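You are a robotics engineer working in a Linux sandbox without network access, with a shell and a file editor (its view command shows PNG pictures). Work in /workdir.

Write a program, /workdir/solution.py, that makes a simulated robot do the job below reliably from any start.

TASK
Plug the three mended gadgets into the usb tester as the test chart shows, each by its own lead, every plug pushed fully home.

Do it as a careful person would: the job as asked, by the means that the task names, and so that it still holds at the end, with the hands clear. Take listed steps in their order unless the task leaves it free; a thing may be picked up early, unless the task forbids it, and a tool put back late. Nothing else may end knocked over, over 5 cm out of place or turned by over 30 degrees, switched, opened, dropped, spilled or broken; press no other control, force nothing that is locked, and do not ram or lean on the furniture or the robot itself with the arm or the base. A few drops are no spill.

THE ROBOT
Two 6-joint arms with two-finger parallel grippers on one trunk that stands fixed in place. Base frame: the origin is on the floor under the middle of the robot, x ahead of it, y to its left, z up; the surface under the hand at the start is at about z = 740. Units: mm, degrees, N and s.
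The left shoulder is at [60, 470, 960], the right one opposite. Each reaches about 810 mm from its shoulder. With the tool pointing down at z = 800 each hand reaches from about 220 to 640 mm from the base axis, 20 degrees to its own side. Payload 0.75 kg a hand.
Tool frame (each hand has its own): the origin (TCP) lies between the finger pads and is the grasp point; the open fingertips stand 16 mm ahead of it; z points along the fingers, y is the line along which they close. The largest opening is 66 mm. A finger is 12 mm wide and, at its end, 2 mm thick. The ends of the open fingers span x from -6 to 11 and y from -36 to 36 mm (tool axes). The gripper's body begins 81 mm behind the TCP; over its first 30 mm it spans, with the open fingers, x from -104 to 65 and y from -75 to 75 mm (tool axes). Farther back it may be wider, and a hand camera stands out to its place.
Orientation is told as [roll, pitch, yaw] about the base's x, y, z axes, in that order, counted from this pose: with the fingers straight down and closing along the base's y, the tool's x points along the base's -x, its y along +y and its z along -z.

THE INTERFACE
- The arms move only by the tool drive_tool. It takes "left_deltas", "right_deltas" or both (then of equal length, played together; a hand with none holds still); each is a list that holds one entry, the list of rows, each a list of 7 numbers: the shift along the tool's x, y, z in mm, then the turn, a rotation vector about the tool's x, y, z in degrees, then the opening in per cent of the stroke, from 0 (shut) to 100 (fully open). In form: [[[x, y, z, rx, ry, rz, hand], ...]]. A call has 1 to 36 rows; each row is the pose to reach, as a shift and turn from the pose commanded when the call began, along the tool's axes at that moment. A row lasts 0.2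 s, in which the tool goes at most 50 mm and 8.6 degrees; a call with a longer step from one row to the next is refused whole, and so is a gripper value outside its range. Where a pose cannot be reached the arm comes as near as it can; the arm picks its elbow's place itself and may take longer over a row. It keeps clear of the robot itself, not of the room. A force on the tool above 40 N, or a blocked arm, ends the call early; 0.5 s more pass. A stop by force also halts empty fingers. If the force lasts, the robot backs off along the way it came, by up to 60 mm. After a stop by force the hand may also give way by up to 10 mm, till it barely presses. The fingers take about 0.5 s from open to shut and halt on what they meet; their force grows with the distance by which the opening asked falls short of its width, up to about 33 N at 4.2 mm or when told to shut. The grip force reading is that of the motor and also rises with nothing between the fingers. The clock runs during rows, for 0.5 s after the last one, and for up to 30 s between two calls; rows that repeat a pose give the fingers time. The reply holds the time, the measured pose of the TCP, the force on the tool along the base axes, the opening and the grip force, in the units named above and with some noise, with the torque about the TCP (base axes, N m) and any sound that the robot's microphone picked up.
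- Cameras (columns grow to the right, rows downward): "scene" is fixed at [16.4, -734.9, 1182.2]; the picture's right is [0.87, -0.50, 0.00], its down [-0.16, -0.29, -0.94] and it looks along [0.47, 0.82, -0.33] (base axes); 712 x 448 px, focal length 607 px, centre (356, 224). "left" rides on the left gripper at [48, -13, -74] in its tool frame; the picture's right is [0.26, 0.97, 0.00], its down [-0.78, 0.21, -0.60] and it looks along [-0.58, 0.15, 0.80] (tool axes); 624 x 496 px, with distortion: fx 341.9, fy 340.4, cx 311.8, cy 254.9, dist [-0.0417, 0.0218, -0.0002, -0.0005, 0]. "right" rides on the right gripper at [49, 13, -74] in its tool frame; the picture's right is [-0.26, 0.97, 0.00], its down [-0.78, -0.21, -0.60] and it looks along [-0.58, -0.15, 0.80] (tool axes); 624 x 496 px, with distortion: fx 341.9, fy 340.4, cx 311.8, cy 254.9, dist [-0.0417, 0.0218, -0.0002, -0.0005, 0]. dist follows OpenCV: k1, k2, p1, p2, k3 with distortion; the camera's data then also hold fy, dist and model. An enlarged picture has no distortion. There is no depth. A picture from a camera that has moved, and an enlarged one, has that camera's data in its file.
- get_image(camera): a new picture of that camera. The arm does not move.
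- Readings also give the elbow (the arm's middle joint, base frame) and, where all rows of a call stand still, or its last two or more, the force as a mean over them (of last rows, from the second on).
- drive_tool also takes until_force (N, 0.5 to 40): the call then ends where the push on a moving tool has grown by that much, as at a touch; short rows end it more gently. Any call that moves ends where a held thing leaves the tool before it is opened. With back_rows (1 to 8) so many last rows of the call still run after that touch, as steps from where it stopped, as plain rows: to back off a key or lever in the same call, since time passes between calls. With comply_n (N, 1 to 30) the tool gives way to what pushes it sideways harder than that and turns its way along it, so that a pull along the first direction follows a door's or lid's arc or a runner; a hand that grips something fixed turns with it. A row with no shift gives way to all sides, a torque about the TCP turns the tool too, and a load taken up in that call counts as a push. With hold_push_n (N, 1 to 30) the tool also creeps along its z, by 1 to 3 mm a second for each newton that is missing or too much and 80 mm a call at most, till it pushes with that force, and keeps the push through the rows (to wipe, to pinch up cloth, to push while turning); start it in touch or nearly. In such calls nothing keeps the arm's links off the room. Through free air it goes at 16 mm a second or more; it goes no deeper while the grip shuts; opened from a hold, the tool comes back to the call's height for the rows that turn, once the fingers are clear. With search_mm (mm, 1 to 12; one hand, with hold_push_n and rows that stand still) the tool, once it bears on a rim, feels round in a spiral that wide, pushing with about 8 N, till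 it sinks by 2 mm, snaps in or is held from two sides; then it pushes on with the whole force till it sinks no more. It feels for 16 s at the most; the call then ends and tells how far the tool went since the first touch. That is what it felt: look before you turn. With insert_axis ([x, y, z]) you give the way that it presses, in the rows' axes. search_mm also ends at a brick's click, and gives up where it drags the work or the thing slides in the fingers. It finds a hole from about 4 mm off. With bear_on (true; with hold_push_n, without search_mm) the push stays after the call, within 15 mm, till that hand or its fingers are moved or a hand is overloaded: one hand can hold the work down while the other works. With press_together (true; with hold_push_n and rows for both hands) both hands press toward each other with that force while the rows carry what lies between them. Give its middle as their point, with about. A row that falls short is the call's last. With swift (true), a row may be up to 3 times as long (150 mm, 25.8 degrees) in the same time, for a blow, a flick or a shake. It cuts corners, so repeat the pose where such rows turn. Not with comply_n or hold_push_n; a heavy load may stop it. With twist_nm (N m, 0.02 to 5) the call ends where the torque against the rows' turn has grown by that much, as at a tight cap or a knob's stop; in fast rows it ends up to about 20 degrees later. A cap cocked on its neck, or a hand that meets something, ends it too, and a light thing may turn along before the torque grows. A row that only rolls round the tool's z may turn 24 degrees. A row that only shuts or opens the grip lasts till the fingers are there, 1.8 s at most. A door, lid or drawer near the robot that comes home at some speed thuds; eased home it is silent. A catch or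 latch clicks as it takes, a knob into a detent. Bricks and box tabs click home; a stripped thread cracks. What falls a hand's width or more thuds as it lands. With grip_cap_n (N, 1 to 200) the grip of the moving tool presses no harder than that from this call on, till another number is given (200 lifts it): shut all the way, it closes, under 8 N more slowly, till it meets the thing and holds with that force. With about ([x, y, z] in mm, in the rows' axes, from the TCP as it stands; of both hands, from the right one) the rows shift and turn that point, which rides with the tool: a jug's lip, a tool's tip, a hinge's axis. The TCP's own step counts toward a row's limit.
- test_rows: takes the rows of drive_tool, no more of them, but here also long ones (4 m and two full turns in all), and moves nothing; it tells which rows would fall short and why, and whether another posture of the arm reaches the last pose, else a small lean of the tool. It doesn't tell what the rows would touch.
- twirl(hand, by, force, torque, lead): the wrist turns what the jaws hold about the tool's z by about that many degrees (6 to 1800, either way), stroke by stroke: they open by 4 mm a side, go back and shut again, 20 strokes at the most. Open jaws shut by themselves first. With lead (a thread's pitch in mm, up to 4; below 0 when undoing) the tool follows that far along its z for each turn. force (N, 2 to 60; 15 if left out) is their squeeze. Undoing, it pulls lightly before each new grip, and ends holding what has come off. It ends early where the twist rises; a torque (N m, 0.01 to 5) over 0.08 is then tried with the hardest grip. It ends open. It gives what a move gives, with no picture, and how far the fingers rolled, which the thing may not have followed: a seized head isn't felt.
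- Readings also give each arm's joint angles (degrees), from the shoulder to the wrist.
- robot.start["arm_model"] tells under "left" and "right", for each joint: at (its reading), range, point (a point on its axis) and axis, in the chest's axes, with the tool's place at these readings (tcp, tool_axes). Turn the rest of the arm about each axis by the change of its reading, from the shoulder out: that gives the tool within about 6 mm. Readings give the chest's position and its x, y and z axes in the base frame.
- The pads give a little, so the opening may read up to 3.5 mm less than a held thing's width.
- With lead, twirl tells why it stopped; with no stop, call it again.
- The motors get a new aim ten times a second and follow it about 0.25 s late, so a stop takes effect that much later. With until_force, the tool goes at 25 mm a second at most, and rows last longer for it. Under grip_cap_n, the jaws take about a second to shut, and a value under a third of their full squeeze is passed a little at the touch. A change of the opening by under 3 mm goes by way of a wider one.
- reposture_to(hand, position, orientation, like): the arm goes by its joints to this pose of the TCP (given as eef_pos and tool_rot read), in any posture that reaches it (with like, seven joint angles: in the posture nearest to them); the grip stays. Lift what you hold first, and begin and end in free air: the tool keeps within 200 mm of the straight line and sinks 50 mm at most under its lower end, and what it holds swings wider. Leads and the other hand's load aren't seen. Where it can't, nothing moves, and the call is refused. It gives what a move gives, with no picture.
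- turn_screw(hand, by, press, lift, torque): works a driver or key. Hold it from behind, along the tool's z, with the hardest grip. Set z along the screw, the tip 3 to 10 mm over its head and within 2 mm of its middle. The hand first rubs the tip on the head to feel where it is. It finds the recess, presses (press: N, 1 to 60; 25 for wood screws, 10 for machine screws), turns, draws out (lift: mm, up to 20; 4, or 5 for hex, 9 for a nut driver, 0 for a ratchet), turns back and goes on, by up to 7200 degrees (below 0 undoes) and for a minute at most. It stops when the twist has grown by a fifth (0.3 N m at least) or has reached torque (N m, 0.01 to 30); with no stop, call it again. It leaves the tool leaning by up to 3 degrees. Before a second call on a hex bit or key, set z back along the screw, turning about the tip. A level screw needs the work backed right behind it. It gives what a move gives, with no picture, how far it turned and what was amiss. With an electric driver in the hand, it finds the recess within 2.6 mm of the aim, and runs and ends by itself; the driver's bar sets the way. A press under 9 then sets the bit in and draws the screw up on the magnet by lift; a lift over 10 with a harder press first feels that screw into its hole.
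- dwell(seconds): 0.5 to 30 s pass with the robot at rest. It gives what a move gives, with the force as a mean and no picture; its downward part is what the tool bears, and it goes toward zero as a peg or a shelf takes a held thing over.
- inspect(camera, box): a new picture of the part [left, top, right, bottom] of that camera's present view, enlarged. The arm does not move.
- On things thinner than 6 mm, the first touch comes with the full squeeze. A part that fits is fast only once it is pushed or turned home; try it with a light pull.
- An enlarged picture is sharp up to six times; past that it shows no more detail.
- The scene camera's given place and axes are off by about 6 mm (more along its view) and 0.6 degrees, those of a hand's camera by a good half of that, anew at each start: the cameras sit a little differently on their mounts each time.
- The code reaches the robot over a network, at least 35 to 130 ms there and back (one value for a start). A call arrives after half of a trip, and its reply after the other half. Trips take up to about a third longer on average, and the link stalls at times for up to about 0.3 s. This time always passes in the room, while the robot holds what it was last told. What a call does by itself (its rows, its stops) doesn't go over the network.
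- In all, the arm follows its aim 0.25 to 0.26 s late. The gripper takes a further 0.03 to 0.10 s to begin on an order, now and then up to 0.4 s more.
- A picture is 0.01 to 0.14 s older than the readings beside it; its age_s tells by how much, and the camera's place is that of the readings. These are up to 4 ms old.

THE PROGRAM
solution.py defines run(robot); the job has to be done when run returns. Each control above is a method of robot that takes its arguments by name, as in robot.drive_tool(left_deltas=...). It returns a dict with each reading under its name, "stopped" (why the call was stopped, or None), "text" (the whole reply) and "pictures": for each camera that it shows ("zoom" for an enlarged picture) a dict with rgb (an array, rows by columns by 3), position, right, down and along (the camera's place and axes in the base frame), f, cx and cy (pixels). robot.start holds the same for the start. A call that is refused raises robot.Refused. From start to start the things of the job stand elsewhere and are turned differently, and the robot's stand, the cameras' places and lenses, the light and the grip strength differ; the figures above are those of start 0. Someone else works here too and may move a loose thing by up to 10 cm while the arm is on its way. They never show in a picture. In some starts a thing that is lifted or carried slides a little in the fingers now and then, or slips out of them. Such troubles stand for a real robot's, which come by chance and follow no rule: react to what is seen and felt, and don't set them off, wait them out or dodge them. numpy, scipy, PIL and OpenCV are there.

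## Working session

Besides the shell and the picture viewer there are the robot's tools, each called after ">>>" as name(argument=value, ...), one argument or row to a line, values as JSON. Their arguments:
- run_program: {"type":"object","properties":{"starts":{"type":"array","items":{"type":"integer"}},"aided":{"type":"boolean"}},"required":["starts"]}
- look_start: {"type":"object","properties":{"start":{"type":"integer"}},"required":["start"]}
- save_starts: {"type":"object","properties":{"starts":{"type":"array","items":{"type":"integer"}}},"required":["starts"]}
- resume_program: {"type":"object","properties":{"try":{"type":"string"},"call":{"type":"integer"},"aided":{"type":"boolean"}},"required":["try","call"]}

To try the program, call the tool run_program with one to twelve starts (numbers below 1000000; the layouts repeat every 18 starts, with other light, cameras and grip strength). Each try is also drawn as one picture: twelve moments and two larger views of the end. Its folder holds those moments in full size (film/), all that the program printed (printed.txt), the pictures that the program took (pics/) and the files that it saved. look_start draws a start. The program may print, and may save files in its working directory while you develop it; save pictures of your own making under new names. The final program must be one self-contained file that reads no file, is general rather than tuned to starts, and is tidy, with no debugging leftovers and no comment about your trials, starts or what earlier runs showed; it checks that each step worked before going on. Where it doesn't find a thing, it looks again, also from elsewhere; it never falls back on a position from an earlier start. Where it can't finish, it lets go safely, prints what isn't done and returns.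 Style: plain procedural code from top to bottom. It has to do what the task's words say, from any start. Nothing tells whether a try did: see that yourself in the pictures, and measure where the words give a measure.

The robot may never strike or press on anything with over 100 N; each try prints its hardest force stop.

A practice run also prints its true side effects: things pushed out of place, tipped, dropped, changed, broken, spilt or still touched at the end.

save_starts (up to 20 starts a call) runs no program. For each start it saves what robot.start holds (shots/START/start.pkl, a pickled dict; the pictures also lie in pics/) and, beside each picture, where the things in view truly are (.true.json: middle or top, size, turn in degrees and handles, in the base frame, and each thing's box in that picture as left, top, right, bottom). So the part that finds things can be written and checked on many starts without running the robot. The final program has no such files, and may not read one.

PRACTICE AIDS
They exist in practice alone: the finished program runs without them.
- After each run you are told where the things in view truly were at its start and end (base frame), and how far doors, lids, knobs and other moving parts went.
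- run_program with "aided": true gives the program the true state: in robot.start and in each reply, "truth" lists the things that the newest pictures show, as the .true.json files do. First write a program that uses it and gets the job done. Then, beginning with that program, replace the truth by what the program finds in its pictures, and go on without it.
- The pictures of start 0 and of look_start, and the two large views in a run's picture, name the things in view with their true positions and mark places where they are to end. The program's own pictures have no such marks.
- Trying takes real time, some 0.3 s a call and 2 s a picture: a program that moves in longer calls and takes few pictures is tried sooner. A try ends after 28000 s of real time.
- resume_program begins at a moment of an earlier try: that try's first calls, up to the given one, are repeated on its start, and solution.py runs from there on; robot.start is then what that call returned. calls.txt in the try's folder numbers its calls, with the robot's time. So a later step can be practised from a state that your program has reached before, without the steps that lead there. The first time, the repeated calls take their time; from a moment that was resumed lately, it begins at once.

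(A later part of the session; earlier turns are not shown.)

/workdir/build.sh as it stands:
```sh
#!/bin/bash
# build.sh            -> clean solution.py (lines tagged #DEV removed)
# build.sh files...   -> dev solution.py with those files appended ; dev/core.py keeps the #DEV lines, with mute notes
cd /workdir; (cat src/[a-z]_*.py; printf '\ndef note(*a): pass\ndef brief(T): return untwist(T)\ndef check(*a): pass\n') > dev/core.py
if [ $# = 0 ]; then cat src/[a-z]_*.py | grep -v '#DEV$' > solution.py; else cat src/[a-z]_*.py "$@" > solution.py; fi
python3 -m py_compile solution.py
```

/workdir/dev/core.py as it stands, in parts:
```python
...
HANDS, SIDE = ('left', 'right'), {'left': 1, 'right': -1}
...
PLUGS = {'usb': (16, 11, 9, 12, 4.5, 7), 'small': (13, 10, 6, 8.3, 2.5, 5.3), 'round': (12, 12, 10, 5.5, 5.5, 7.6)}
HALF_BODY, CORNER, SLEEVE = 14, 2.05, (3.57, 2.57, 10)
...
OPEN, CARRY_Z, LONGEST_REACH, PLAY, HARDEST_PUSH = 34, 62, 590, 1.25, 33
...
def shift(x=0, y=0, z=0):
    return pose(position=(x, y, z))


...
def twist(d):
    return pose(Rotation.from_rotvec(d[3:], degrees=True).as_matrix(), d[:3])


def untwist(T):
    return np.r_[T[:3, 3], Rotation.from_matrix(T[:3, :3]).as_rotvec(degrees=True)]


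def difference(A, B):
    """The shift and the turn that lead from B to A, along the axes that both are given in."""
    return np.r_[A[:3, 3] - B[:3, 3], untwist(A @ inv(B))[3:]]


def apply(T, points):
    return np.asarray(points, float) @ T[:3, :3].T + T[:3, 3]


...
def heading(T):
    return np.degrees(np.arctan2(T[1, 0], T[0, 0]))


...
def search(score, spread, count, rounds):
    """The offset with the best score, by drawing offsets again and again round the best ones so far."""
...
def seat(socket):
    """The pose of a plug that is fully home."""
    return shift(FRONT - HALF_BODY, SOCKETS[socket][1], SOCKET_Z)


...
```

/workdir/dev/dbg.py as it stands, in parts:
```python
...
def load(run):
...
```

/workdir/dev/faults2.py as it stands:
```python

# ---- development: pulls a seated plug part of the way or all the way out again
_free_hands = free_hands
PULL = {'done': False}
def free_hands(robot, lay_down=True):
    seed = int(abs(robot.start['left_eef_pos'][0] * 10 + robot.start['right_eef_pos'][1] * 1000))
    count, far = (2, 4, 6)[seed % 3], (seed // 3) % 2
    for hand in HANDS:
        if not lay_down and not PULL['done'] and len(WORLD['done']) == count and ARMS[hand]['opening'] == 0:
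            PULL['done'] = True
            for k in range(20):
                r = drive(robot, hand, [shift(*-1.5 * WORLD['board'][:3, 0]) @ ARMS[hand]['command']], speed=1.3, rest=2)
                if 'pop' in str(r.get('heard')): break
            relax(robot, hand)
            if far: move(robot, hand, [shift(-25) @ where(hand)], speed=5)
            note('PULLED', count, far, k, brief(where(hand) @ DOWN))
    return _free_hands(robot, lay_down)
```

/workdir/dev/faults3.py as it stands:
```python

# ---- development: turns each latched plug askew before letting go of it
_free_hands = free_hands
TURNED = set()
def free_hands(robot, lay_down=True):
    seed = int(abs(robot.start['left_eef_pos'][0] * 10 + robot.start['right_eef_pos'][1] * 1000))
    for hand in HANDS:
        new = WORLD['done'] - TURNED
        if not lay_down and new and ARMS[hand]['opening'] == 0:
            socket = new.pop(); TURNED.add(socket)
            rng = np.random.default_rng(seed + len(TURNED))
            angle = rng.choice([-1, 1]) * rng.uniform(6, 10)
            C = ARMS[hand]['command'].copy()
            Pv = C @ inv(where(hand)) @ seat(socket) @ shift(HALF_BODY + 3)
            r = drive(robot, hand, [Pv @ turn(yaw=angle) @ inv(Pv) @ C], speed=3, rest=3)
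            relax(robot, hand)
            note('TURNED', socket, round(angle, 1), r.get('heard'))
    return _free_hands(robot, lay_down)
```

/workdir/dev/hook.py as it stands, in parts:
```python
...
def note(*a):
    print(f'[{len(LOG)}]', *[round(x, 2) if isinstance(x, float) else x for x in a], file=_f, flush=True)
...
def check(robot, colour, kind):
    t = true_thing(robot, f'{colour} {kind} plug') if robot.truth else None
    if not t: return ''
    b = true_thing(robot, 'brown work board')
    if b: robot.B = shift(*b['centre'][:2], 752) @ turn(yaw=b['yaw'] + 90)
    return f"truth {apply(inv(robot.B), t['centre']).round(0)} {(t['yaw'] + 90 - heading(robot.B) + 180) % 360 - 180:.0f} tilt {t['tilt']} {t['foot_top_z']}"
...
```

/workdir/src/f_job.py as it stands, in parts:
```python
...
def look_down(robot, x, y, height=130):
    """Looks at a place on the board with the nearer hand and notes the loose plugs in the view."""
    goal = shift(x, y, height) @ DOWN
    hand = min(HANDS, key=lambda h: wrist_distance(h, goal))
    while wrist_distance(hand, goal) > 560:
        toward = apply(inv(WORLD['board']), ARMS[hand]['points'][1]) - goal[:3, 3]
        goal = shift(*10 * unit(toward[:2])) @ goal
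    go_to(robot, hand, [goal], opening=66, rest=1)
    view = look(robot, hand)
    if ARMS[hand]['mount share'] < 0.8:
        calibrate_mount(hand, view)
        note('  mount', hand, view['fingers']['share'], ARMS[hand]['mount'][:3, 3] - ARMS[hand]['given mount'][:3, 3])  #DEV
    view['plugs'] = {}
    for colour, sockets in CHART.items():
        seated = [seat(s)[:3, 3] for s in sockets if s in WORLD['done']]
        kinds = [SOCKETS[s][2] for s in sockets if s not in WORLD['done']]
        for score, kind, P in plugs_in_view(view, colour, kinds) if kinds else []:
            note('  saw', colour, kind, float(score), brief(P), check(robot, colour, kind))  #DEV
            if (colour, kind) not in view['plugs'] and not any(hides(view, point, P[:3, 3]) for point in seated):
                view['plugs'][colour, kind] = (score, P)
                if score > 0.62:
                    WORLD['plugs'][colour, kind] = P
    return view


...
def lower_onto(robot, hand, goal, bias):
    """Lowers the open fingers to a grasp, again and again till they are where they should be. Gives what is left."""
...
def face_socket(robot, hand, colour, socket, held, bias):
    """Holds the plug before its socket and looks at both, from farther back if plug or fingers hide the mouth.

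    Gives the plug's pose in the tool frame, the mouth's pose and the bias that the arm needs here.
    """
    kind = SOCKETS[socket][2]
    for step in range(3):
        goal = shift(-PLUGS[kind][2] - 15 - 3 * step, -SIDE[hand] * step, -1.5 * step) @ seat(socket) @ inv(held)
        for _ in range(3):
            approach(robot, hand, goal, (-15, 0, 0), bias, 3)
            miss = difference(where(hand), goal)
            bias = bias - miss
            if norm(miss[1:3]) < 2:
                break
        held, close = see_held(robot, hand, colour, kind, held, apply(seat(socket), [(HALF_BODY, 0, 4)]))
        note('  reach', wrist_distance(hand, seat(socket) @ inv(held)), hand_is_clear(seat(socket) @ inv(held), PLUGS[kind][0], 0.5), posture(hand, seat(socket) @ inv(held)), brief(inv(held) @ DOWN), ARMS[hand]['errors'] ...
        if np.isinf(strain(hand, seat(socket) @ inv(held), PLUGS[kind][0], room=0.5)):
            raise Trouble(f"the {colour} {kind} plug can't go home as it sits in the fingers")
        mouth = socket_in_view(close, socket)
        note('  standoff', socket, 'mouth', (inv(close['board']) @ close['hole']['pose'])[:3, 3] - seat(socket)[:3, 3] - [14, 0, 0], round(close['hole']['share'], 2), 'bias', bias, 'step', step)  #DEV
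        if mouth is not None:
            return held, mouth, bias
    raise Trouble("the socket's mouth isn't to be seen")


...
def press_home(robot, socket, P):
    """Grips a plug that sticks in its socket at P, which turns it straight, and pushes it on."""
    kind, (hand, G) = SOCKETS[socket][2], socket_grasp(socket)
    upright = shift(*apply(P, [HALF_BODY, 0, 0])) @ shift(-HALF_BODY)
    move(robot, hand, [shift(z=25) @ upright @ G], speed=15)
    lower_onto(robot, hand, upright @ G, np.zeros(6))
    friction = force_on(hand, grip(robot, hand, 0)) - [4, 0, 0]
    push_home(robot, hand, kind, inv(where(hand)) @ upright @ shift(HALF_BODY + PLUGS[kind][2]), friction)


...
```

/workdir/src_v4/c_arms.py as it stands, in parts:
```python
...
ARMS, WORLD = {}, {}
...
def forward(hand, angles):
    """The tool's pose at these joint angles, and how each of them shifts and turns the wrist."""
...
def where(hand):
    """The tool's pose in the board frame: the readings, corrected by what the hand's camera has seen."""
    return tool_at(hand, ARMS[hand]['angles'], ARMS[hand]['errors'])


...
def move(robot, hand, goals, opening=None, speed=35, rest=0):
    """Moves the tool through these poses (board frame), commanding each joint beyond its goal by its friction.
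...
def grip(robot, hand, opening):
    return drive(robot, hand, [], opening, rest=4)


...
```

```bash
cd /workdir && grep -n "def move" -A 32 src/c_arms.py && grep -n "def lower_onto" -A 66 src/f_job.py | cut -c1-200
```

```text
132:def move(robot, hand, goals, opening=None, speed=35, rest=0):
133-    """Moves the tool through these poses (board frame), commanding each joint beyond its goal by its friction.
134-
135-    A wide turn goes in parts, so that the wrist stays bent one way and rolls the way round that its range allows.
136-    """
137-    arm, commands = ARMS[hand], []
138-    angles = arm['angles']
139-    for goal in goals:
140-        before, angles = angles, angles_for(hand, goal, angles)
141-        if angles[4] < 0 < before[4]:
142-            angles = posture(hand, goal)
143-        ahead = SAG + FRICTION * np.clip((angles - before) / 0.2, -1, 1)
144-        first, last = (forward(hand, end + ahead)[0][:3, 3] for end in (before, angles))
145-        for part in np.linspace(0, 1, 2 + int(abs(angles - before)[3:].max() // 70)):
146-            rotation = forward(hand, before + part * (angles - before) + ahead)[0][:3, :3]
147-            commands.append(pose(rotation, first + part * (last - first)))
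148-    reading = drive(robot, hand, commands, opening, speed, rest)
149-    miss = difference(where(hand), goals[-1])
150-    if norm(miss[:3]) > 15 or norm(miss[3:]) > 5:
151-        note('MISS', hand, miss)  #DEV
152-        arm['command'] = forward(hand, arm['angles'] + ahead)[0]
153-    return reading
154-
155-
156-def approach(robot, hand, goal, run_up, bias, speed):
157-    """Moves to a pose from run_up away, aiming off by a bias. Coming the same way, the joints stick the same way."""
158-    aim = goal.copy()
159-    aim[:3, :3], aim[:3, 3] = twist(bias)[:3, :3] @ goal[:3, :3], goal[:3, 3] + bias[:3]
160-    return move(robot, hand, [shift(*run_up) @ aim, aim], speed=speed, rest=3)
161-
162-
163-def grip(robot, hand, opening):
164-    return drive(robot, hand, [], opening, rest=4)
107:def lower_onto(robot, hand, goal, bias):
108-    """Lowers the open fingers to a grasp, again and again till they are where they should be. Gives what is left."""
109-    for _ in range(5):
110-        approach(robot, hand, goal, (0, 0, 14), bias, 5)
111-        miss = difference(where(hand), goal)
112-        note('  down', miss)  #DEV
113-        if abs(miss[2]) < 1.2 and norm(miss[:2]) < 2.2:
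114-            break
115-        bias = np.clip(bias - 0.7 * miss, -9, 9)
116-    return miss
117-
118-
119-def pick_up(robot, hand, colour, kind, P, G):
120-    """Grips a plug that lies at P, higher up if the fingers catch a lead too. Gives its pose in the tool frame."""
121-    go_to(robot, hand, [shift(z=90) @ P @ G, shift(z=50) @ P @ G], opening=OPEN)
122-    move(robot, hand, [shift(z=22) @ P @ G], speed=10, rest=2)
123-    bias = 0.5 * difference(shift(z=22) @ P @ G, where(hand))
124-    if norm(bias[:3]) > 10 or norm(bias[3:]) > 5:
125-        raise Trouble(f"the {hand} hand doesn't get over the {colour} {kind} plug")
126-    for higher in (0, 4):
127-        view = look(robot, hand)
128-        poses = around(P, range(-6, 7, 2), range(-12, 13, 4))
129-        score, P = best_plug(view, colour, colour_map(view, colour), kind, poses)
130-        note('  close', float(score), P is not None and brief(P), check(robot, colour, kind), 'bias', bias)  #DEV
131-        if score < 0.4:
132-            raise Trouble(f"the {colour} {kind} plug doesn't lie where it was seen")
133-        miss = lower_onto(robot, hand, shift(z=higher) @ lying(kind, *P[:2, 3], heading(P)) @ G, bias)
134-        grip(robot, hand, 0)
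135-        if higher or ARMS[hand]['gap'] < PLUGS[kind][0] + 0.8:
136-            break
137-        note('  WIDE', ARMS[hand]['gap'])  #DEV
138-        grip(robot, hand, OPEN)
139-        move(robot, hand, [shift(z=22) @ P @ G], speed=10, rest=2)
140-    held = inv(G) @ shift((G @ inv(where(hand)) @ P)[0, 3], 0, -miss[2] - higher)
141-    return see_held(robot, hand, colour, kind, held)[0]
142-
143-
144-def carry(robot, hand, kind, held, goals):
145-    """Lifts the held plug and takes it over the other leads through these poses of the plug."""
146-    now = where(hand) @ held
147-    over = [shift(min(0, -30 - T[0, 3]), 0, CARRY_Z - T[2, 3]) @ T for T in (now @ shift(-8), goals[0])]
148-    move(robot, hand, [T @ inv(held) for T in over + goals], speed=20)
149-    check_hold(hand, kind)
150-    look(robot, hand)
151-
152-
153-def let_go(robot, hand):
154-    grip(robot, hand, ARMS[hand]['gap'] + 13)
155-    move(robot, hand, [where(hand) @ shift(z=-12), shift(-10, 0, 45) @ where(hand)], speed=12)
156-
157-
158-def put_down(robot, hand, kind, held, Q):
159-    """Lays the held plug on the board at the pose Q."""
160-    carry(robot, hand, kind, held, [shift(z=25) @ Q])
161-    move(robot, hand, [Q @ inv(held)], speed=5, rest=2)
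162-    let_go(robot, hand)
163-
164-
165-def force_on(hand, reading):
166-    """The force on the tool along the board's axes."""
167-    return np.dot(reading.get(hand + '_mean force', reading[hand + '_contact_force']), WORLD['board'][:3, :3])
168-
169-
170-def push_on(robot, hand, kind, force):
171-    """Pushes one step farther toward the devices, a short one near the end. Gives the new force."""
172-    check_hold(hand, kind)
173-    step = WORLD['board'][:3, 0] * (1.3 if WORLD['snapped'] or norm(force) > HARDEST_PUSH - 5 else 2.5)
```

```bash
cd /workdir && python3 - <<'EOF'
def sub(p,a,b):
    s=open(p).read(); assert s.count(a)==1,(p,a,s.count(a)); open(p,'w').write(s.replace(a,b))
c,f='src/c_arms.py','src/f_job.py'
sub(c,'''def move(robot, hand, goals, opening=None, speed=35, rest=0):
    """Moves the tool through these poses (board frame), commanding each joint beyond its goal by its friction.

    A wide turn goes in parts, so that the wrist stays bent one way and rolls the way round that its range allows.
    """''','''def move(robot, hand, goals, opening=None, speed=35, rest=0, learn=0.4):
    """Moves the tool through these poses (board frame), commanding each joint beyond its goal by its friction.

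    A wide turn goes in parts, so that the wrist stays bent one way and rolls the way round that its range allows.
    The commanded pose can't be read, so what is known of it is corrected by a part (learn) of the miss at the end.
    """''')
sub(c,'''    if norm(miss[:3]) > 15 or norm(miss[3:]) > 5:
        note('MISS', hand, miss)  #DEV
        arm['command'] = forward(hand, arm['angles'] + ahead)[0]
    return reading
''','''    if norm(miss[:3]) > 15 or norm(miss[3:]) > 5:
        note('MISS', hand, miss)  #DEV
        learn = 1
    error = untwist(inv(arm['command']) @ forward(hand, arm['angles'] + ahead)[0])
    arm['command'] = arm['command'] @ twist(learn * error)
    return reading
''')
sub(c,"speed=speed, rest=3)","speed=speed, rest=3, learn=0)")
sub(f,'''def lower_onto(robot, hand, goal, bias):
    """Lowers the open fingers to a grasp, again and again till they are where they should be. Gives what is left."""
    for _ in range(5):
''','''def lower_onto(robot, hand, goal, sideways=2.2):
    """Lowers the open fingers to a grasp, again and again till they are where they should be. Gives what is left."""
    bias = np.zeros(6)
    for _ in range(5):
''')
sub(f,"if abs(miss[2]) < 1.2 and norm(miss[:2]) < 2.2:","if abs(miss[2]) < 1.2 and norm(miss[:2]) < 2.2 and abs(miss[1]) < sideways:")
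sub(f,'''    bias = 0.5 * difference(shift(z=22) @ P @ G, where(hand))
    if norm(bias[:3]) > 10 or norm(bias[3:]) > 5:
''','''    miss = difference(where(hand), shift(z=22) @ P @ G)
    if norm(miss[:3]) > 20 or norm(miss[3:]) > 10:
''')
sub(f,", check(robot, colour, kind), 'bias', bias)  #DEV",", check(robot, colour, kind))  #DEV")
sub(f,"heading(P)) @ G, bias)","heading(P)) @ G)")
sub(f,"    grip(robot, hand, ARMS[hand]['gap'] + 13)\n","    grip(robot, hand, OPEN)\n")
sub(f,'''    upright = shift(*apply(P, [HALF_BODY, 0, 0])) @ shift(-HALF_BODY)
    move(robot, hand, [shift(z=25) @ upright @ G], speed=15)
    lower_onto(robot, hand, upright @ G, np.zeros(6))
''','''    tip = shift(*apply(P, [HALF_BODY + PLUGS[kind][2], 0, 0]))
    goal = tip @ shift(-HALF_BODY - PLUGS[kind][2]) @ G
    move(robot, hand, [shift(z=25) @ goal], speed=15)
    lower_onto(robot, hand, goal, sideways=0.8)
''')
sub(f,"inv(where(hand)) @ upright @ shift(HALF_BODY + PLUGS[kind][2]), friction)","inv(where(hand)) @ tip, friction)")
sub(f,'''    """Holds the plug before its socket and looks at both, from farther back if plug or fingers hide the mouth.
''','''    """Holds the plug before its socket and looks at both, from farther back and aside if the mouth is hidden.
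''')
sub(f,'''    for step in range(3):
        goal = shift(-PLUGS[kind][2] - 15 - 3 * step, -SIDE[hand] * step, -1.5 * step) @ seat(socket) @ inv(held)
''','''    for back, aside, lower in ((15, 0, 0), (18, 3.5, 1.5), (21, 7, 3), (21, 1, 4)):
        goal = shift(-PLUGS[kind][2] - back, -SIDE[hand] * aside, -lower) @ seat(socket) @ inv(held)
''')
sub(f,"'bias', bias, 'step', step)  #DEV","'bias', bias, 'step', aside)  #DEV")
EOF
grep -h "standoff" runs/01[3467]_*/log.txt runs/024_*/log.txt | python3 -c "
import sys,re,collections
c=collections.Counter()
for l in sys.stdin:
    m=re.search(r'standoff (.*) mouth \[.*?\] ([\d.]+) .*step (\d)',l)
    if m: c[m[1],int(m[3]),float(m[2])>0.6]+=1
for k in sorted(c): print(k,c[k])"; ./build.sh dev/hook.py dev/faults3.py; python3 dev/lint.py 2>&1 | grep -v shadows | head
```

```text
('battery', 0, False) 2
('battery', 0, True) 14
('battery', 1, False) 1
('battery', 1, True) 1
('battery', 2, True) 1
('night light', 0, False) 1
('night light', 0, True) 14
('night light', 1, False) 1
('night light', 2, True) 1
('port A', 0, True) 17
('port B', 0, True) 16
('port C', 0, True) 15
('zapper', 0, False) 3
('zapper', 0, True) 14
('zapper', 1, False) 3
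('zapper', 2, False) 2
('zapper', 2, True) 1
unused {'status', 'dev_zoom', 'true_board'}
```

>>> run_program(
  starts=[130,135,40,38,136,137],
  aided=true,
)

```text
start 130: the program ran to its end; ended at 578 s after 272 calls; force stops 0; side effects: none; picture: runs/025_start130/film.png
truly, at the start (base frame, mm): white lead middle [289.0, -133.0, 754.0]; white small plug middle [293.0, 63.0, 757.0], turned -1.0 degrees; white usb plug middle [285.0, -329.0, 757.0], turned 179.0 degrees; orange lead middle [338.0, -164.0, 754.0]; orange usb plug middle [343.0, 48.0, 757.0], turned -1.0 degrees; orange small plug middle [335.0, -374.0, 757.0], turned 179.0 degrees; black lead middle [388.0, -144.0, 754.0]; black usb plug middle [393.0, 52.0, 757.0], turned -1.0 degrees; black round plug middle [385.0, -341.0, 758.0], turned 179.0 degrees; blue battery pack middle [514.0, -383.0, 778.0], turned -91.0 degrees; pocket bug zapper middle [517.0, -262.0, 804.0], turned -91.0 degrees; folded blue shirt middle [391.0, -575.0, 771.0], turned -89.0 degrees; wooden night light middle [518.0, 71.0, 806.0], turned -91.0 degrees; brown work board middle [424.0, -155.0, 752.0], turned -91.0 degrees; usb tester middle [520.0, -95.0, 787.0], turned -91.0 degrees; folded blue shirt middle [390.0, -583.0, 750.0], turned -91.0 degrees
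truly, at the end (base frame, mm): white lead middle [368.0, 22.0, 768.0]; white small plug middle [470.0, 73.0, 785.0], turned -94.0 degrees; white usb plug middle [468.0, -41.0, 786.0], turned -90.0 degrees; orange lead middle [369.0, -259.0, 766.0]; orange usb plug middle [466.0, -145.0, 786.0], turned -91.0 degrees; orange small plug middle [461.0, -381.0, 785.0], turned -91.0 degrees; black lead middle [374.0, -162.0, 768.0]; black usb plug middle [467.0, -93.0, 786.0], turned -90.0 degrees; black round plug middle [464.0, -260.0, 786.0], turned -93.0 degrees; blue battery pack middle [517.0, -382.0, 778.0], turned -91.0 degrees; pocket bug zapper middle [519.0, -262.0, 804.0], turned -92.0 degrees; folded blue shirt middle [391.0, -575.0, 771.0], turned -89.0 degrees; green football shirt middle [502.0, 267.0, 776.0]; folded blue shirt middle [390.0, -583.0, 750.0], turned -91.0 degrees; white wash tub middle [500.0, 265.0, 775.0], turned -90.0 degrees; brown work board middle [426.0, -155.0, 752.0], turned -91.0 degrees
All six plugs are home.

start 135: the program ran to its end; ended at 598 s after 279 calls; force stops 0; side effects: none; picture: runs/025_start135/film.png
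truly, at the start (base frame, mm): white lead middle [265.0, -133.0, 754.0]; white small plug middle [270.0, 62.0, 757.0], turned -1.0 degrees; white usb plug middle [261.0, -329.0, 757.0], turned 179.0 degrees; orange lead middle [314.0, -164.0, 754.0]; orange usb plug middle [319.0, 47.0, 757.0], turned -1.0 degrees; orange small plug middle [310.0, -374.0, 757.0], turned 179.0 degrees; black lead middle [364.0, -145.0, 754.0]; black usb plug middle [369.0, 51.0, 757.0], turned -1.0 degrees; black round plug middle [360.0, -342.0, 758.0], turned 179.0 degrees; wooden night light middle [495.0, 70.0, 806.0], turned -91.0 degrees; usb tester middle [496.0, -96.0, 787.0], turned -91.0 degrees; brown work board middle [400.0, -156.0, 752.0], turned -91.0 degrees; blue battery pack middle [490.0, -384.0, 778.0], turned -91.0 degrees; folded blue shirt middle [341.0, -575.0, 771.0], turned -89.0 degrees; pocket bug zapper middle [492.0, -263.0, 804.0], turned -91.0 degrees; green football shirt middle [452.0, 267.0, 776.0]
truly, at the end (base frame, mm): white lead middle [344.0, 24.0, 768.0]; white small plug middle [446.0, 71.0, 785.0], turned -93.0 degrees; white usb plug middle [445.0, -42.0, 786.0], turned -92.0 degrees; orange lead middle [348.0, -247.0, 767.0]; orange usb plug middle [442.0, -145.0, 786.0], turned -92.0 degrees; orange small plug middle [435.0, -382.0, 785.0], turned -91.0 degrees; black lead middle [350.0, -181.0, 769.0]; black usb plug middle [444.0, -93.0, 786.0], turned -92.0 degrees; black round plug middle [440.0, -262.0, 786.0], turned -90.0 degrees; green football shirt middle [452.0, 267.0, 776.0]; blue battery pack middle [492.0, -384.0, 778.0], turned -92.0 degrees; folded blue shirt middle [341.0, -575.0, 771.0], turned -89.0 degrees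; pocket bug zapper middle [495.0, -263.0, 804.0], turned -91.0 degrees; white wash tub middle [450.0, 265.0, 775.0], turned -90.0 degrees; folded blue shirt middle [340.0, -583.0, 750.0], turned -91.0 degrees; brown work board middle [402.0, -156.0, 752.0], turned -91.0 degrees
All six plugs are home.

start 40: the program ran to its end; ended at 512 s after 267 calls; force stops 0; side effects: none; picture: runs/025_start40/film.png
truly, at the start (base frame, mm): white lead middle [289.0, -133.0, 754.0]; white small plug middle [293.0, 63.0, 757.0], turned -1.0 degrees; white usb plug middle [285.0, -329.0, 757.0], turned 179.0 degrees; orange lead middle [338.0, -164.0, 754.0]; orange usb plug middle [343.0, 48.0, 757.0], turned -1.0 degrees; orange small plug middle [335.0, -374.0, 757.0], turned 179.0 degrees; black lead middle [388.0, -144.0, 754.0]; black usb plug middle [393.0, 52.0, 757.0], turned -1.0 degrees; black round plug middle [385.0, -341.0, 758.0], turned 179.0 degrees; folded blue shirt middle [391.0, -575.0, 771.0], turned -89.0 degrees; blue battery pack middle [514.0, -383.0, 778.0], turned -91.0 degrees; brown work board middle [424.0, -155.0, 752.0], turned -91.0 degrees; wooden night light middle [518.0, 71.0, 806.0], turned -91.0 degrees; usb tester middle [520.0, -95.0, 787.0], turned -91.0 degrees; pocket bug zapper middle [517.0, -262.0, 804.0], turned -91.0 degrees; red football shirt middle [668.0, -568.0, 776.0]
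truly, at the end (base frame, mm): white lead middle [366.0, 21.0, 768.0]; white small plug middle [469.0, 72.0, 785.0], turned -90.0 degrees; white usb plug middle [468.0, -41.0, 786.0], turned -92.0 degrees; orange lead middle [371.0, -247.0, 767.0]; orange usb plug middle [465.0, -144.0, 786.0], turned -94.0 degrees; orange small plug middle [459.0, -381.0, 785.0], turned -92.0 degrees; black lead middle [374.0, -178.0, 769.0]; black usb plug middle [467.0, -93.0, 786.0], turned -92.0 degrees; black round plug middle [464.0, -261.0, 786.0], turned -90.0 degrees; folded blue shirt middle [391.0, -575.0, 771.0], turned -89.0 degrees; blue battery pack middle [516.0, -383.0, 778.0], turned -91.0 degrees; folded blue shirt middle [390.0, -583.0, 750.0], turned -91.0 degrees; pocket bug zapper middle [519.0, -262.0, 804.0], turned -91.0 degrees; green football shirt middle [502.0, 267.0, 776.0]; white wash tub middle [500.0, 265.0, 775.0], turned -90.0 degrees; brown work board middle [426.0, -155.0, 752.0], turned -91.0 degrees
white lead to night light: the left arm was stopped in row 10 (left hand): the held thing left the tool; the commanded pose is now the measured one
All six plugs are home.

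start 38: the program ran to its end; ended at 579 s after 259 calls; force stops 0; side effects: none; picture: runs/025_start38/film.png
truly, at the start (base frame, mm): white lead middle [274.0, -38.0, 754.0]; white small plug middle [273.0, 158.0, 757.0], turned 0.0 degrees; white usb plug middle [276.0, -234.0, 757.0], turned -180.0 degrees; orange lead middle [324.0, -67.0, 754.0]; orange usb plug middle [323.0, 144.0, 757.0], turned 0.0 degrees; orange small plug middle [326.0, -277.0, 757.0], turned -180.0 degrees; black lead middle [374.0, -47.0, 754.0]; black usb plug middle [373.0, 150.0, 757.0], turned 0.0 degrees; black round plug middle [376.0, -244.0, 758.0], turned -180.0 degrees; wooden night light middle [498.0, 172.0, 806.0], turned -90.0 degrees; usb tester middle [504.0, 6.0, 787.0], turned -90.0 degrees; brown work board middle [410.0, -57.0, 752.0], turned -90.0 degrees; pocket bug zapper middle [505.0, -161.0, 804.0], turned -90.0 degrees; green football shirt middle [452.0, 367.0, 776.0]; blue battery pack middle [506.0, -282.0, 778.0], turned -90.0 degrees; white wash tub middle [450.0, 365.0, 775.0], turned -90.0 degrees
truly, at the end (base frame, mm): white lead middle [348.0, 115.0, 768.0]; white small plug middle [448.0, 171.0, 785.0], turned -88.0 degrees; white usb plug middle [451.0, 57.0, 785.0], turned -88.0 degrees; orange lead middle [359.0, -158.0, 767.0]; orange usb plug middle [452.0, -46.0, 786.0], turned -91.0 degrees; orange small plug middle [453.0, -282.0, 785.0], turned -90.0 degrees; black lead middle [357.0, -73.0, 767.0]; black usb plug middle [451.0, 6.0, 785.0], turned -91.0 degrees; black round plug middle [452.0, -161.0, 786.0], turned -91.0 degrees; folded blue shirt middle [341.0, -475.0, 771.0], turned -89.0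 degrees; folded blue shirt middle [340.0, -483.0, 750.0], turned -91.0 degrees; green football shirt middle [452.0, 367.0, 776.0]; white wash tub middle [450.0, 365.0, 775.0], turned -90.0 degrees; blue battery pack middle [509.0, -282.0, 778.0], turned -90.0 degrees; wooden night light middle [500.0, 172.0, 806.0], turned -89.0 degrees; pocket bug zapper middle [507.0, -161.0, 804.0], turned -90.0 degrees
All six plugs are home.

start 136: the program ran to its end; ended at 620 s after 301 calls; force stops 0; side effects: none; picture: runs/025_start136/film.png
truly, at the start (base frame, mm): white lead middle [342.0, -31.0, 754.0]; white small plug middle [343.0, 165.0, 757.0], turned 0.0 degrees; white usb plug middle [341.0, -227.0, 757.0], turned 180.0 degrees; orange lead middle [391.0, -61.0, 754.0]; orange usb plug middle [393.0, 151.0, 757.0], turned 0.0 degrees; orange small plug middle [391.0, -271.0, 757.0], turned 180.0 degrees; black lead middle [441.0, -41.0, 754.0]; black usb plug middle [443.0, 155.0, 757.0], turned 0.0 degrees; black round plug middle [441.0, -238.0, 758.0], turned 180.0 degrees; blue battery pack middle [571.0, -278.0, 778.0], turned -90.0 degrees; folded blue shirt middle [441.0, -475.0, 771.0], turned -89.0 degrees; brown work board middle [477.0, -51.0, 752.0], turned -90.0 degrees; pocket bug zapper middle [571.0, -157.0, 804.0], turned -90.0 degrees; wooden night light middle [568.0, 176.0, 806.0], turned -90.0 degrees; usb tester middle [572.0, 10.0, 787.0], turned -90.0 degrees; folded blue shirt middle [440.0, -483.0, 750.0], turned -91.0 degrees
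truly, at the end (base frame, mm): white lead middle [418.0, 125.0, 768.0]; white small plug middle [519.0, 176.0, 785.0], turned -92.0 degrees; white usb plug middle [519.0, 61.0, 785.0], turned -90.0 degrees; orange lead middle [423.0, -156.0, 766.0]; orange usb plug middle [519.0, -43.0, 786.0], turned -89.0 degrees; orange small plug middle [517.0, -279.0, 785.0], turned -90.0 degrees; black lead middle [427.0, -61.0, 768.0]; black usb plug middle [520.0, 10.0, 786.0], turned -91.0 degrees; black round plug middle [518.0, -156.0, 786.0], turned -92.0 degrees; folded blue shirt middle [441.0, -475.0, 771.0], turned -89.0 degrees; folded blue shirt middle [440.0, -483.0, 750.0], turned -91.0 degrees; green football shirt middle [552.0, 367.0, 776.0]; white wash tub middle [550.0, 365.0, 775.0], turned -90.0 degrees; blue battery pack middle [573.0, -278.0, 778.0], turned -90.0 degrees; wooden night light middle [570.0, 175.0, 806.0], turned -90.0 degrees; pocket bug zapper middle [573.0, -157.0, 804.0], turned -91.0 degrees
All six plugs are home.

start 137: the program ran to its end; ended at 687 s after 289 calls; force stops 0; side effects: none; picture: runs/025_start137/film.png
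truly, at the start (base frame, mm): white lead middle [312.0, -32.0, 754.0]; white small plug middle [304.0, 163.0, 757.0], turned 2.0 degrees; white usb plug middle [319.0, -228.0, 757.0], turned -178.0 degrees; orange lead middle [362.0, -60.0, 754.0]; orange usb plug middle [355.0, 151.0, 757.0], turned 2.0 degrees; orange small plug middle [371.0, -270.0, 757.0], turned -178.0 degrees; black lead middle [411.0, -38.0, 754.0]; black usb plug middle [404.0, 158.0, 757.0], turned 2.0 degrees; black round plug middle [420.0, -235.0, 758.0], turned -178.0 degrees; pocket bug zapper middle [546.0, -148.0, 804.0], turned -88.0 degrees; blue battery pack middle [551.0, -269.0, 778.0], turned -88.0 degrees; brown work board middle [447.0, -47.0, 752.0], turned -88.0 degrees; folded blue shirt middle [391.0, -475.0, 771.0], turned -89.0 degrees; usb tester middle [540.0, 19.0, 787.0], turned -88.0 degrees; folded blue shirt middle [390.0, -483.0, 750.0], turned -91.0 degrees; wooden night light middle [528.0, 185.0, 806.0], turned -88.0 degrees
truly, at the end (base frame, mm): white lead middle [382.0, 127.0, 768.0]; white small plug middle [481.0, 183.0, 785.0], turned -91.0 degrees; white usb plug middle [486.0, 68.0, 785.0], turned -88.0 degrees; orange lead middle [399.0, -155.0, 767.0]; orange usb plug middle [489.0, -36.0, 786.0], turned -89.0 degrees; orange small plug middle [496.0, -272.0, 785.0], turned -87.0 degrees; black lead middle [395.0, -69.0, 767.0]; black usb plug middle [488.0, 16.0, 786.0], turned -88.0 degrees; folded blue shirt middle [391.0, -475.0, 771.0], turned -89.0 degrees; folded blue shirt middle [390.0, -483.0, 750.0], turned -91.0 degrees; green football shirt middle [502.0, 367.0, 776.0]; white wash tub middle [500.0, 365.0, 775.0], turned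 -90.0 degrees; blue battery pack middle [553.0, -270.0, 778.0], turned -88.0 degrees; wooden night light middle [532.0, 184.0, 806.0], turned -88.0 degrees; pocket bug zapper middle [549.0, -148.0, 804.0], turned -87.0 degrees; red football shirt middle [668.0, -468.0, 776.0]
All six plugs are home.
```

```bash
cd /workdir && cp dev/clean_2.py solution.py; for d in runs/025_*; do echo == $d $(grep -c " down " $d/log.txt) downs $(grep -c " poke " $d/log.txt) pokes; grep -E "RECHECK|TROUBLE|TEXT|MISS" $d/log.txt | sed 's/\[[0-9]*\] RECHECK//; s/ False / /; s/truth \[.*\] \(-\?[0-9]*\) tilt \([0-9]*\).*/(\1,t\2);/' | tr '\n' ' '; echo; grep standoff $d/log.txt | grep -v "step 0" | cut -c1-70; done
```

```text
== runs/025_start130 14 downs 11 pokes
 night light -2.5 (-3,t91);  port A 5.8 (6,t91);  port A 1.1 (1,t90);  port B -5.4 (-5,t91);  port B 1.5 (1,t91);  port C 0.5 (0,t91);  zapper -2.0 (-2,t91);  battery 0.6 (0,t92); 
[25]   standoff zapper mouth [-0.49 -0.16 -0.03] 0.57 bias [-1.22 -1.5
[28]   standoff zapper mouth [-0.09 -0.31 -0.04] 0.77 bias [-0.9  -0.6
== runs/025_start135 22 downs 14 pokes
 night light -3.7 (-5,t91);  night light 0.1 (-1,t92);  port A -6.3 (-6,t90);  port A -1.0 (-1,t90);  port B -1.1 (-1,t91);  port C 0.2 (-1,t91);  zapper 2.7 (1,t91);  battery -6.8 (-7,t91);  battery 0.3 (0,t92); 
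== runs/025_start136 21 downs 20 pokes
 night light -4.3 (-5,t91);  night light 0.6 (0,t91);  port A -4.0 (-5,t93);  port A 1.3 (1,t93);  port B -5.5 (-5,t91);  port B -0.2 (0,t91);  port C 1.2 (1,t91);  zapper -1.8 (-2,t91);  battery -3.9 (-5,t92);  battery 1.2 (0,t92); 
== runs/025_start137 20 downs 22 pokes
 night light -2.9 (-3,t91);  port A -3.4 (-3,t92);  port A 0.4 (1,t92);  port B -3.9 (-3,t91);  port B -0.1 (1,t91);  port C -1.4 (-1,t91);  zapper 0.3 (1,t91);  battery -6.0 (-6,t92);  battery 0.9 (1,t91); 
== runs/025_start38 11 downs 20 pokes
 night light 2.1 (2,t91);  port A -5.2 (-5,t92);  port A 1.2 (2,t92);  port B -1.9 (-1,t91);  port C -1.6 (-1,t91);  zapper -0.8 (-1,t91);  battery -0.4 (0,t92); 
== runs/025_start40 17 downs 10 pokes
[151] TEXT stopped in row 10 (left hand): the held thing left the tool; the commanded pose is now the measured one None [151] TROUBLE the left arm was stopped in row 10 (left hand): the held thing left the tool; the commanded pose is now the measured one  night light 2.0 (2,t91);  port A -5.7 (-6,t90);  port A -1.1 (-1,t91);  port B -0.9 (-1,t91);  port C -2.6 (-3,t91);  zapper False (1,t91);  battery -5.0 (-5,t91);  battery -1.1 (-1,t91); 
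```

```bash
cd /workdir && awk -F'[][]' '$2>=134 && $2<=190' runs/025_start40/log.txt | grep -v "look " | cut -c1-170; grep standoff runs/025_start130/log.txt | head -4 | cut -c1-120; grep -n "RECHECK zapper" -B4 runs/025_start40/log.txt | cut -c1-150
```

```text
[134]   more [63.75 10.98 32.76] 11.9 25
[135]   more [63.92 11.03 32.51] 13.7 28
[136] DONE orange port C 263.5
[138] TURNED port C -6.3 None
[143]   saw white small 0.88 [-136.73  216.66    5.      0.01    0.01   89.78] truth [-135.  216.    5.] 90 tilt 90 [752.0, 762.0]
[143] DIRECT white night light left -30.0 559.24 502.68
[146]   close 0.79 [-136.86  216.79    5.06   -0.1    -0.18   89.68] truth [-135.  216.    5.] 90 tilt 90 [752.0, 762.0]
[147]   down [ 1.75 -0.31 -0.38 -0.08 -0.13  0.01]
[150]   held 12.3 0.33 slip [-2.36 -0.09 -0.   -0.97  0.13 -0.08]
[151] TEXT stopped in row 10 (left hand): the held thing left the tool; the commanded pose is now the measured one None
[151] TROUBLE the left arm was stopped in row 10 (left hand): the held thing left the tool; the commanded pose is now the measured one
[155]   in socket night light 0.0 False
[157]   saw white small 0.88 [-138.    217.26    5.      0.02    0.01   90.02] truth [-137.  216.    5.] 90 tilt 90 [752.0, 762.0]
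[157] DIRECT white night light left -30.0 558.32 502.68
[160]   close 0.8 [-138.14  217.29    5.07   -0.12   -0.25   90.  ] truth [-137.  216.    5.] 90 tilt 90 [752.0, 762.0]
[161]   down [ 2.01 -0.74  0.22 -0.18  0.04 -0.02]
[164]   held 11.9 0.33 slip [-2.16  0.05 -0.49 -0.08  0.15  0.32]
[170]   held 11.9 0.32 slip [ 0.12 -0.   -0.09 -0.02 -0.13  0.09]
[170]   reach 503.04 True [ 52.14  42.43  81.01 -34.31  40.72  74.27] [ -4.51  -0.04  15.06   0.11 -30.02  -0.47] [ -0.37  -0.07   0.26  -1.05   1.63  -0.54 -14.11  -0.88
[170]   standoff night light mouth [-0.56 -0.05  0.03] 0.98 bias [ 1.66  2.74  0.24  0.33 -0.27 -0.12] step 0
[172]   poke [-0.05 -0.52  0.47  0.2   0.2  -0.58] [-7.  6.  3.]
[174]   poke [-0.1   0.48  0.48 -0.07  0.13  0.13] [-7.  6.  2.]
[174]   push [ 54.34 228.63  34.01] 0.0 False 10
[175]   push [ 54.86 227.99  32.83] 1.6 False 12
[176]   push [ 55.82 227.08  32.87] 3.9 False 14
[177]   push [ 56.45 226.55  32.67] 6.2 False 18
[178]   push [ 56.81 226.41  32.64] 8.2 False 20
[179]   push [ 57.95 226.64  32.9 ] 10.7 False 24
[180]   push [ 60.69 226.72  32.55] 7.8 snap 20
[181]   more [ 60.99 226.73  32.54] 10.3 23
[182]   more [ 61.11 226.63  32.47] 11.4 25
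[183]   more [ 61.37 226.64  32.52] 13.1 27
[184] DONE white night light 354.0
[186] TURNED night light 6.8 None
[21]   standoff zapper mouth [-0.41 -0.11 -0.03] 0.45 bias [-0.6  -0.75  0.02  0.02  0.15  0.17] step 0
[25]   standoff zapper mouth [-0.49 -0.16 -0.03] 0.57 bias [-1.22 -1.59  0.16 -0.09  0.08 -0.08] step 3.5
[28]   standoff zapper mouth [-0.09 -0.31 -0.04] 0.77 bias [-0.9  -0.67  0.37 -0.07 -0.19  0.15] step 7
[60]   standoff port B mouth [-0.52 -0.34 -0.07] 0.98 bias [ 1.34  0.12  0.55 -0.06 -0.25  0.09] step 0
223-[248]   in socket port C 0.86 [-1.58  1.33  0.02  0.02  0.01 -2.57]
224-[248] RECHECK port C False -2.6 truth [39. 12. 34.] -3 tilt 91 [780.0, 792.0]
225-[250]   look right 0.5 164 jump 0.5
226-[250]   in socket zapper 0.45 [ 0.52 -0.76 -1.47  0.32 -5.64  2.61]
227:[251] RECHECK zapper False False truth [  40. -105.   34.] 1 tilt 91 [779.0, 792.0]
```

```bash
cd /workdir && sed -i 's/((15, 0, 0), (18, 3.5, 1.5), (21, 7, 3), (21, 1, 4))/((15, 0, 0), (18, 4, 1.5), (21, 8, 3), (21, 1, 4))/' src/f_job.py && cat dev/faults.py && ./build.sh dev/hook.py dev/faults2.py && python3 - <<'EOF'
import pickle
for s in range(18):
    st=pickle.load(open(f'/workdir/shots/{s}/start.pkl','rb'))
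    seed=int(abs(st['left_eef_pos'][0]*10+st['right_eef_pos'][1]*1000)); print(s,(2,4,6)[seed%3],(seed//3)%2,end=' | ')
EOF
```

```text
# ---- development: drops at random moments
_drive = drive
FAULT = {'left': 4, 'rng': None}
def drive(robot, hand, commands, opening=None, speed=35, rest=0):
    arm = ARMS[hand]
    if FAULT['rng'] is None: FAULT['rng'] = np.random.default_rng(int(abs(robot.start['left_eef_pos'][0] * 10 + robot.start['right_eef_pos'][1] * 1000)))
    rng = FAULT['rng']
    if FAULT['left'] and arm['opening'] == 0 and opening is None and arm['gap'] > 3 and commands and rng.random() < {20: .3, 3: .07, 1.3: .05}.get(speed, 0):
        FAULT['left'] -= 1
        k = rng.integers(1, len(commands)) if len(commands) > 1 else 0
        before = commands[k - 1] if k else arm['command']
        r = _drive(robot, hand, commands[:k] + [before @ twist(untwist(inv(before) @ commands[k]) * rng.random())], None, speed, 1)
        if 'snap' in str(r.get('heard')): return r
        note('FAULT', speed, brief(where(hand) @ DOWN))
        _drive(robot, hand, [], arm['gap'] + 8, rest=6)
        if speed != 1.3: _drive(robot, hand, [], 0, rest=4)
        else:
            _drive(robot, hand, [arm['command'] @ shift(z=-25)], speed=8, rest=1); _drive(robot, hand, [], 0, rest=4)
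        raise Trouble('fake slip')
    return _drive(robot, hand, commands, opening, speed, rest)
0 6 1 | 1 6 1 | 2 4 1 | 3 4 1 | 4 2 0 | 5 4 0 | 6 2 1 | 7 6 1 | 8 6 1 | 9 2 1 | 10 4 1 | 11 6 1 | 12 4 1 | 13 4 1 | 14 6 1 | 15 2 1 | 16 2 1 | 17 6 0 | 
```

```bash
cd /workdir && cat > dev/faults4.py <<'EOF'

# ---- development: part-way pull-out of one seated plug (faults2), on top of random drops (faults)
EOF
sed 's/, (seed \/\/ 3) % 2/, 0/; s/(2, 4, 6)\[seed % 3\]/1 + seed % 6/' dev/faults2.py >> dev/faults4.py; sed "s/'left': 4/'left': 3/" dev/faults.py >> dev/faults4.py; grep -n "count, far =" dev/faults4.py; ./build.sh dev/hook.py dev/faults4.py
```

```text
9:    count, far = 1 + seed % 6, 0
```

>>> run_program(
  starts=[138,139,140,141,142,143],
  aided=true,
)

```text
start 138: the program ran to its end; ended at 158 s after 78 calls; force stops 0; side effects: none; picture: runs/026_start138/film.png
truly, at the start (base frame, mm): white lead middle [344.0, -26.0, 754.0]; white small plug middle [345.0, 169.0, 757.0], turned 0.0 degrees; white usb plug middle [343.0, -222.0, 757.0], turned 180.0 degrees; orange lead middle [393.0, -56.0, 754.0]; orange usb plug middle [395.0, 155.0, 757.0], turned 0.0 degrees; orange small plug middle [393.0, -266.0, 757.0], turned 180.0 degrees; black lead middle [443.0, -36.0, 754.0]; black usb plug middle [445.0, 160.0, 757.0], turned 0.0 degrees; black round plug middle [443.0, -233.0, 758.0], turned 180.0 degrees; wooden night light middle [570.0, 181.0, 806.0], turned -90.0 degrees; usb tester middle [574.0, 15.0, 787.0], turned -90.0 degrees; brown work board middle [479.0, -47.0, 752.0], turned -90.0 degrees; pocket bug zapper middle [574.0, -152.0, 804.0], turned -90.0 degrees; green football shirt middle [552.0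, 367.0, 776.0]; white wash tub middle [550.0, 365.0, 775.0], turned -90.0 degrees; blue battery pack middle [573.0, -273.0, 778.0], turned -90.0 degrees
truly, at the end (base frame, mm): white lead middle [344.0, -26.0, 754.0]; white small plug middle [345.0, 169.0, 757.0], turned 0.0 degrees; white usb plug middle [343.0, -223.0, 757.0], turned 180.0 degrees; orange lead middle [393.0, -57.0, 754.0]; orange usb plug middle [395.0, 155.0, 757.0], turned 0.0 degrees; orange small plug middle [393.0, -267.0, 757.0], turned 180.0 degrees; black lead middle [426.0, -62.0, 767.0]; black usb plug middle [519.0, 18.0, 785.0], turned -96.0 degrees; black round plug middle [519.0, -154.0, 785.0], turned -87.0 degrees; folded blue shirt middle [441.0, -475.0, 771.0], turned -89.0 degrees; folded blue shirt middle [440.0, -483.0, 750.0], turned -91.0 degrees; green football shirt middle [552.0, 367.0, 776.0]; white wash tub middle [550.0, 365.0, 775.0], turned -90.0 degrees; blue battery pack middle [573.0, -273.0, 778.0], turned -90.0 degrees; wooden night light middle [571.0, 181.0, 806.0], turned -90.0 degrees; pocket bug zapper middle [574.0, -152.0, 804.0], turned -89.0 degrees
black lead to zapper: fake slip
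black lead to port B: fake slip
the left arm was stopped in row 4 (left hand): the held thing left the tool; the commanded pose is now the measured one
Not done: orange lead to battery, orange lead to port C, white lead to night light, white lead to port A

start 139: the simulator could not run this start; take another

start 140: the program ran to its end; ended at 156 s after 86 calls; force stops 0; side effects: none; picture: runs/026_start140/film.png
truly, at the start (base frame, mm): white lead middle [369.0, 62.0, 754.0]; white small plug middle [366.0, 257.0, 757.0], turned 1.0 degrees; white usb plug middle [371.0, -135.0, 757.0], turned -179.0 degrees; orange lead middle [419.0, 32.0, 754.0]; orange usb plug middle [416.0, 244.0, 757.0], turned 1.0 degrees; orange small plug middle [422.0, -178.0, 757.0], turned -179.0 degrees; black lead middle [468.0, 53.0, 754.0]; black usb plug middle [466.0, 249.0, 757.0], turned 1.0 degrees; black round plug middle [472.0, -144.0, 758.0], turned -179.0 degrees; pocket bug zapper middle [601.0, -60.0, 804.0], turned -89.0 degrees; brown work board middle [504.0, 43.0, 752.0], turned -89.0 degrees; blue battery pack middle [602.0, -181.0, 778.0], turned -89.0 degrees; folded blue shirt middle [441.0, -375.0, 771.0], turned -89.0 degrees; usb tester middle [598.0, 107.0, 787.0], turned -89.0 degrees; folded blue shirt middle [440.0, -383.0, 750.0], turned -91.0 degrees; wooden night light middle [591.0, 272.0, 806.0], turned -89.0 degrees
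truly, at the end (base frame, mm): white lead middle [369.0, 62.0, 754.0]; white small plug middle [366.0, 257.0, 757.0], turned 1.0 degrees; white usb plug middle [372.0, -135.0, 757.0], turned -179.0 degrees; orange lead middle [419.0, 32.0, 754.0]; orange usb plug middle [417.0, 244.0, 757.0], turned 1.0 degrees; orange small plug middle [422.0, -178.0, 757.0], turned -179.0 degrees; black lead middle [457.0, 61.0, 761.0]; black usb plug middle [467.0, 250.0, 757.0], turned 0.0 degrees; black round plug middle [546.0, -61.0, 786.0], turned -89.0 degrees; folded blue shirt middle [441.0, -375.0, 771.0], turned -89.0 degrees; folded blue shirt middle [440.0, -383.0, 750.0], turned -91.0 degrees; green football shirt middle [552.0, 467.0, 776.0]; white wash tub middle [550.0, 465.0, 775.0], turned -90.0 degrees; wooden night light middle [591.0, 273.0, 806.0], turned -89.0 degrees; blue battery pack middle [602.0, -181.0, 778.0], turned -89.0 degrees; usb tester middle [599.0, 107.0, 787.0], turned -89.0 degrees
black lead to zapper: fake slip
black lead to zapper: fake slip
fake slip
Not done: black lead to port B, orange lead to battery, orange lead to port C, white lead to night light, white lead to port A

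start 141: the simulator could not run this start; take another

start 142: the simulator could not run this start; take another

start 143: the simulator could not run this start; take another
```

```bash
cd /workdir && cp dev/clean_2.py solution.py; for d in runs/026_*; do echo == $d; grep -E "PULLED|FAULT|RECHECK|TROUBLE|TEXT|MISS|RELAY" $d/log.txt | sed 's/\[[0-9]*\] RECHECK//; s/ False / /; s/truth \[.*\] \(-\?[0-9]*\) tilt \([0-9]*\).*/(\1,t\2);/; s/  */ /g' | grep -v "fake slip" | cut -c1-90 | tr '\n' ' '; echo; done
```

```text
== runs/026_start138
[33] FAULT 1.3 [ 34.19 -103.95 45.93 -0.67 -29.34 0.36] [68] FAULT 1.3 [ 37.55 60.19 48.23 -0.39 -28.59 -1.11] [75] TEXT stopped in row 4 (left hand): the held thing left the tool; the commanded pose i 
== runs/026_start139
[68] FAULT 1.3 [ 35.09 61.11 47.5 -1.06 -28.58 -0.06] [93] FAULT 3 [ 21.48 -227.09 47.77 -0.13 -29.9 -0.04] [124] FAULT 1.3 [ 34.2 -225.19 41.13 -0.68 -23.47 -0.47] [136] TROUBLE the right hand doesn't hold the plug [142] RELAY orange battery right [-13.56 0. 14.25 0. -30. 0. ] [ -40. -220. 5. 0. 0. 0.] 
== runs/026_start140
[18] FAULT 20 [ -36.38 -106.07 72.35 0.36 -22.56 0.29] [36] FAULT 20 [ -41.08 -123.74 71.03 -0.06 -35.17 -26.04] [80] FAULT 1.3 [ 34.39 -104.39 48.61 -0.78 -30.05 0.63] 
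== runs/026_start141
[25] FAULT 1.3 [ 28.2 -105.34 46.96 -0.45 -29.88 0.31] [43] TROUBLE the black round plug doesn't lie where it was seen [50] TROUBLE the black round plug doesn't lie where it was seen [57] TROUBLE the black round plug doesn't lie where it was seen [64] TROUBLE the black round plug doesn't lie where it was seen [122] FAULT 3 [ 26.7 -227.23 49.05 -0.01 -29.52 0.04] [155] FAULT 1.3 [ 32.29 -225.3 47.6 -0.75 -29.1 0.29] 
== runs/026_start142
[19] FAULT 20 [ -36.14 -161.84 78.3 0.33 -30.04 -75.53] [110] FAULT 1.3 [ 33.32 -226.32 48.59 -0.5 -18.59 0.26] [147] FAULT 20 [-91.28 121.93 30.3 -0.54 -29.47 87.61] 
== runs/026_start143
[65] FAULT 1.3 [ 36.05 60.57 48.71 0.66 -27.22 -0.21] [82] FAULT 1.3 [ 33.42 60.83 47.01 0.17 -40.05 0.35] [142] FAULT 3 [ 21.27 -227.18 47.64 0.64 -29.83 0.47] [192] TEXT None pop [193] PULLED 3 0 13 [ 16.8 -225.11 46.67 0.66 -28.78 0.61] 
```

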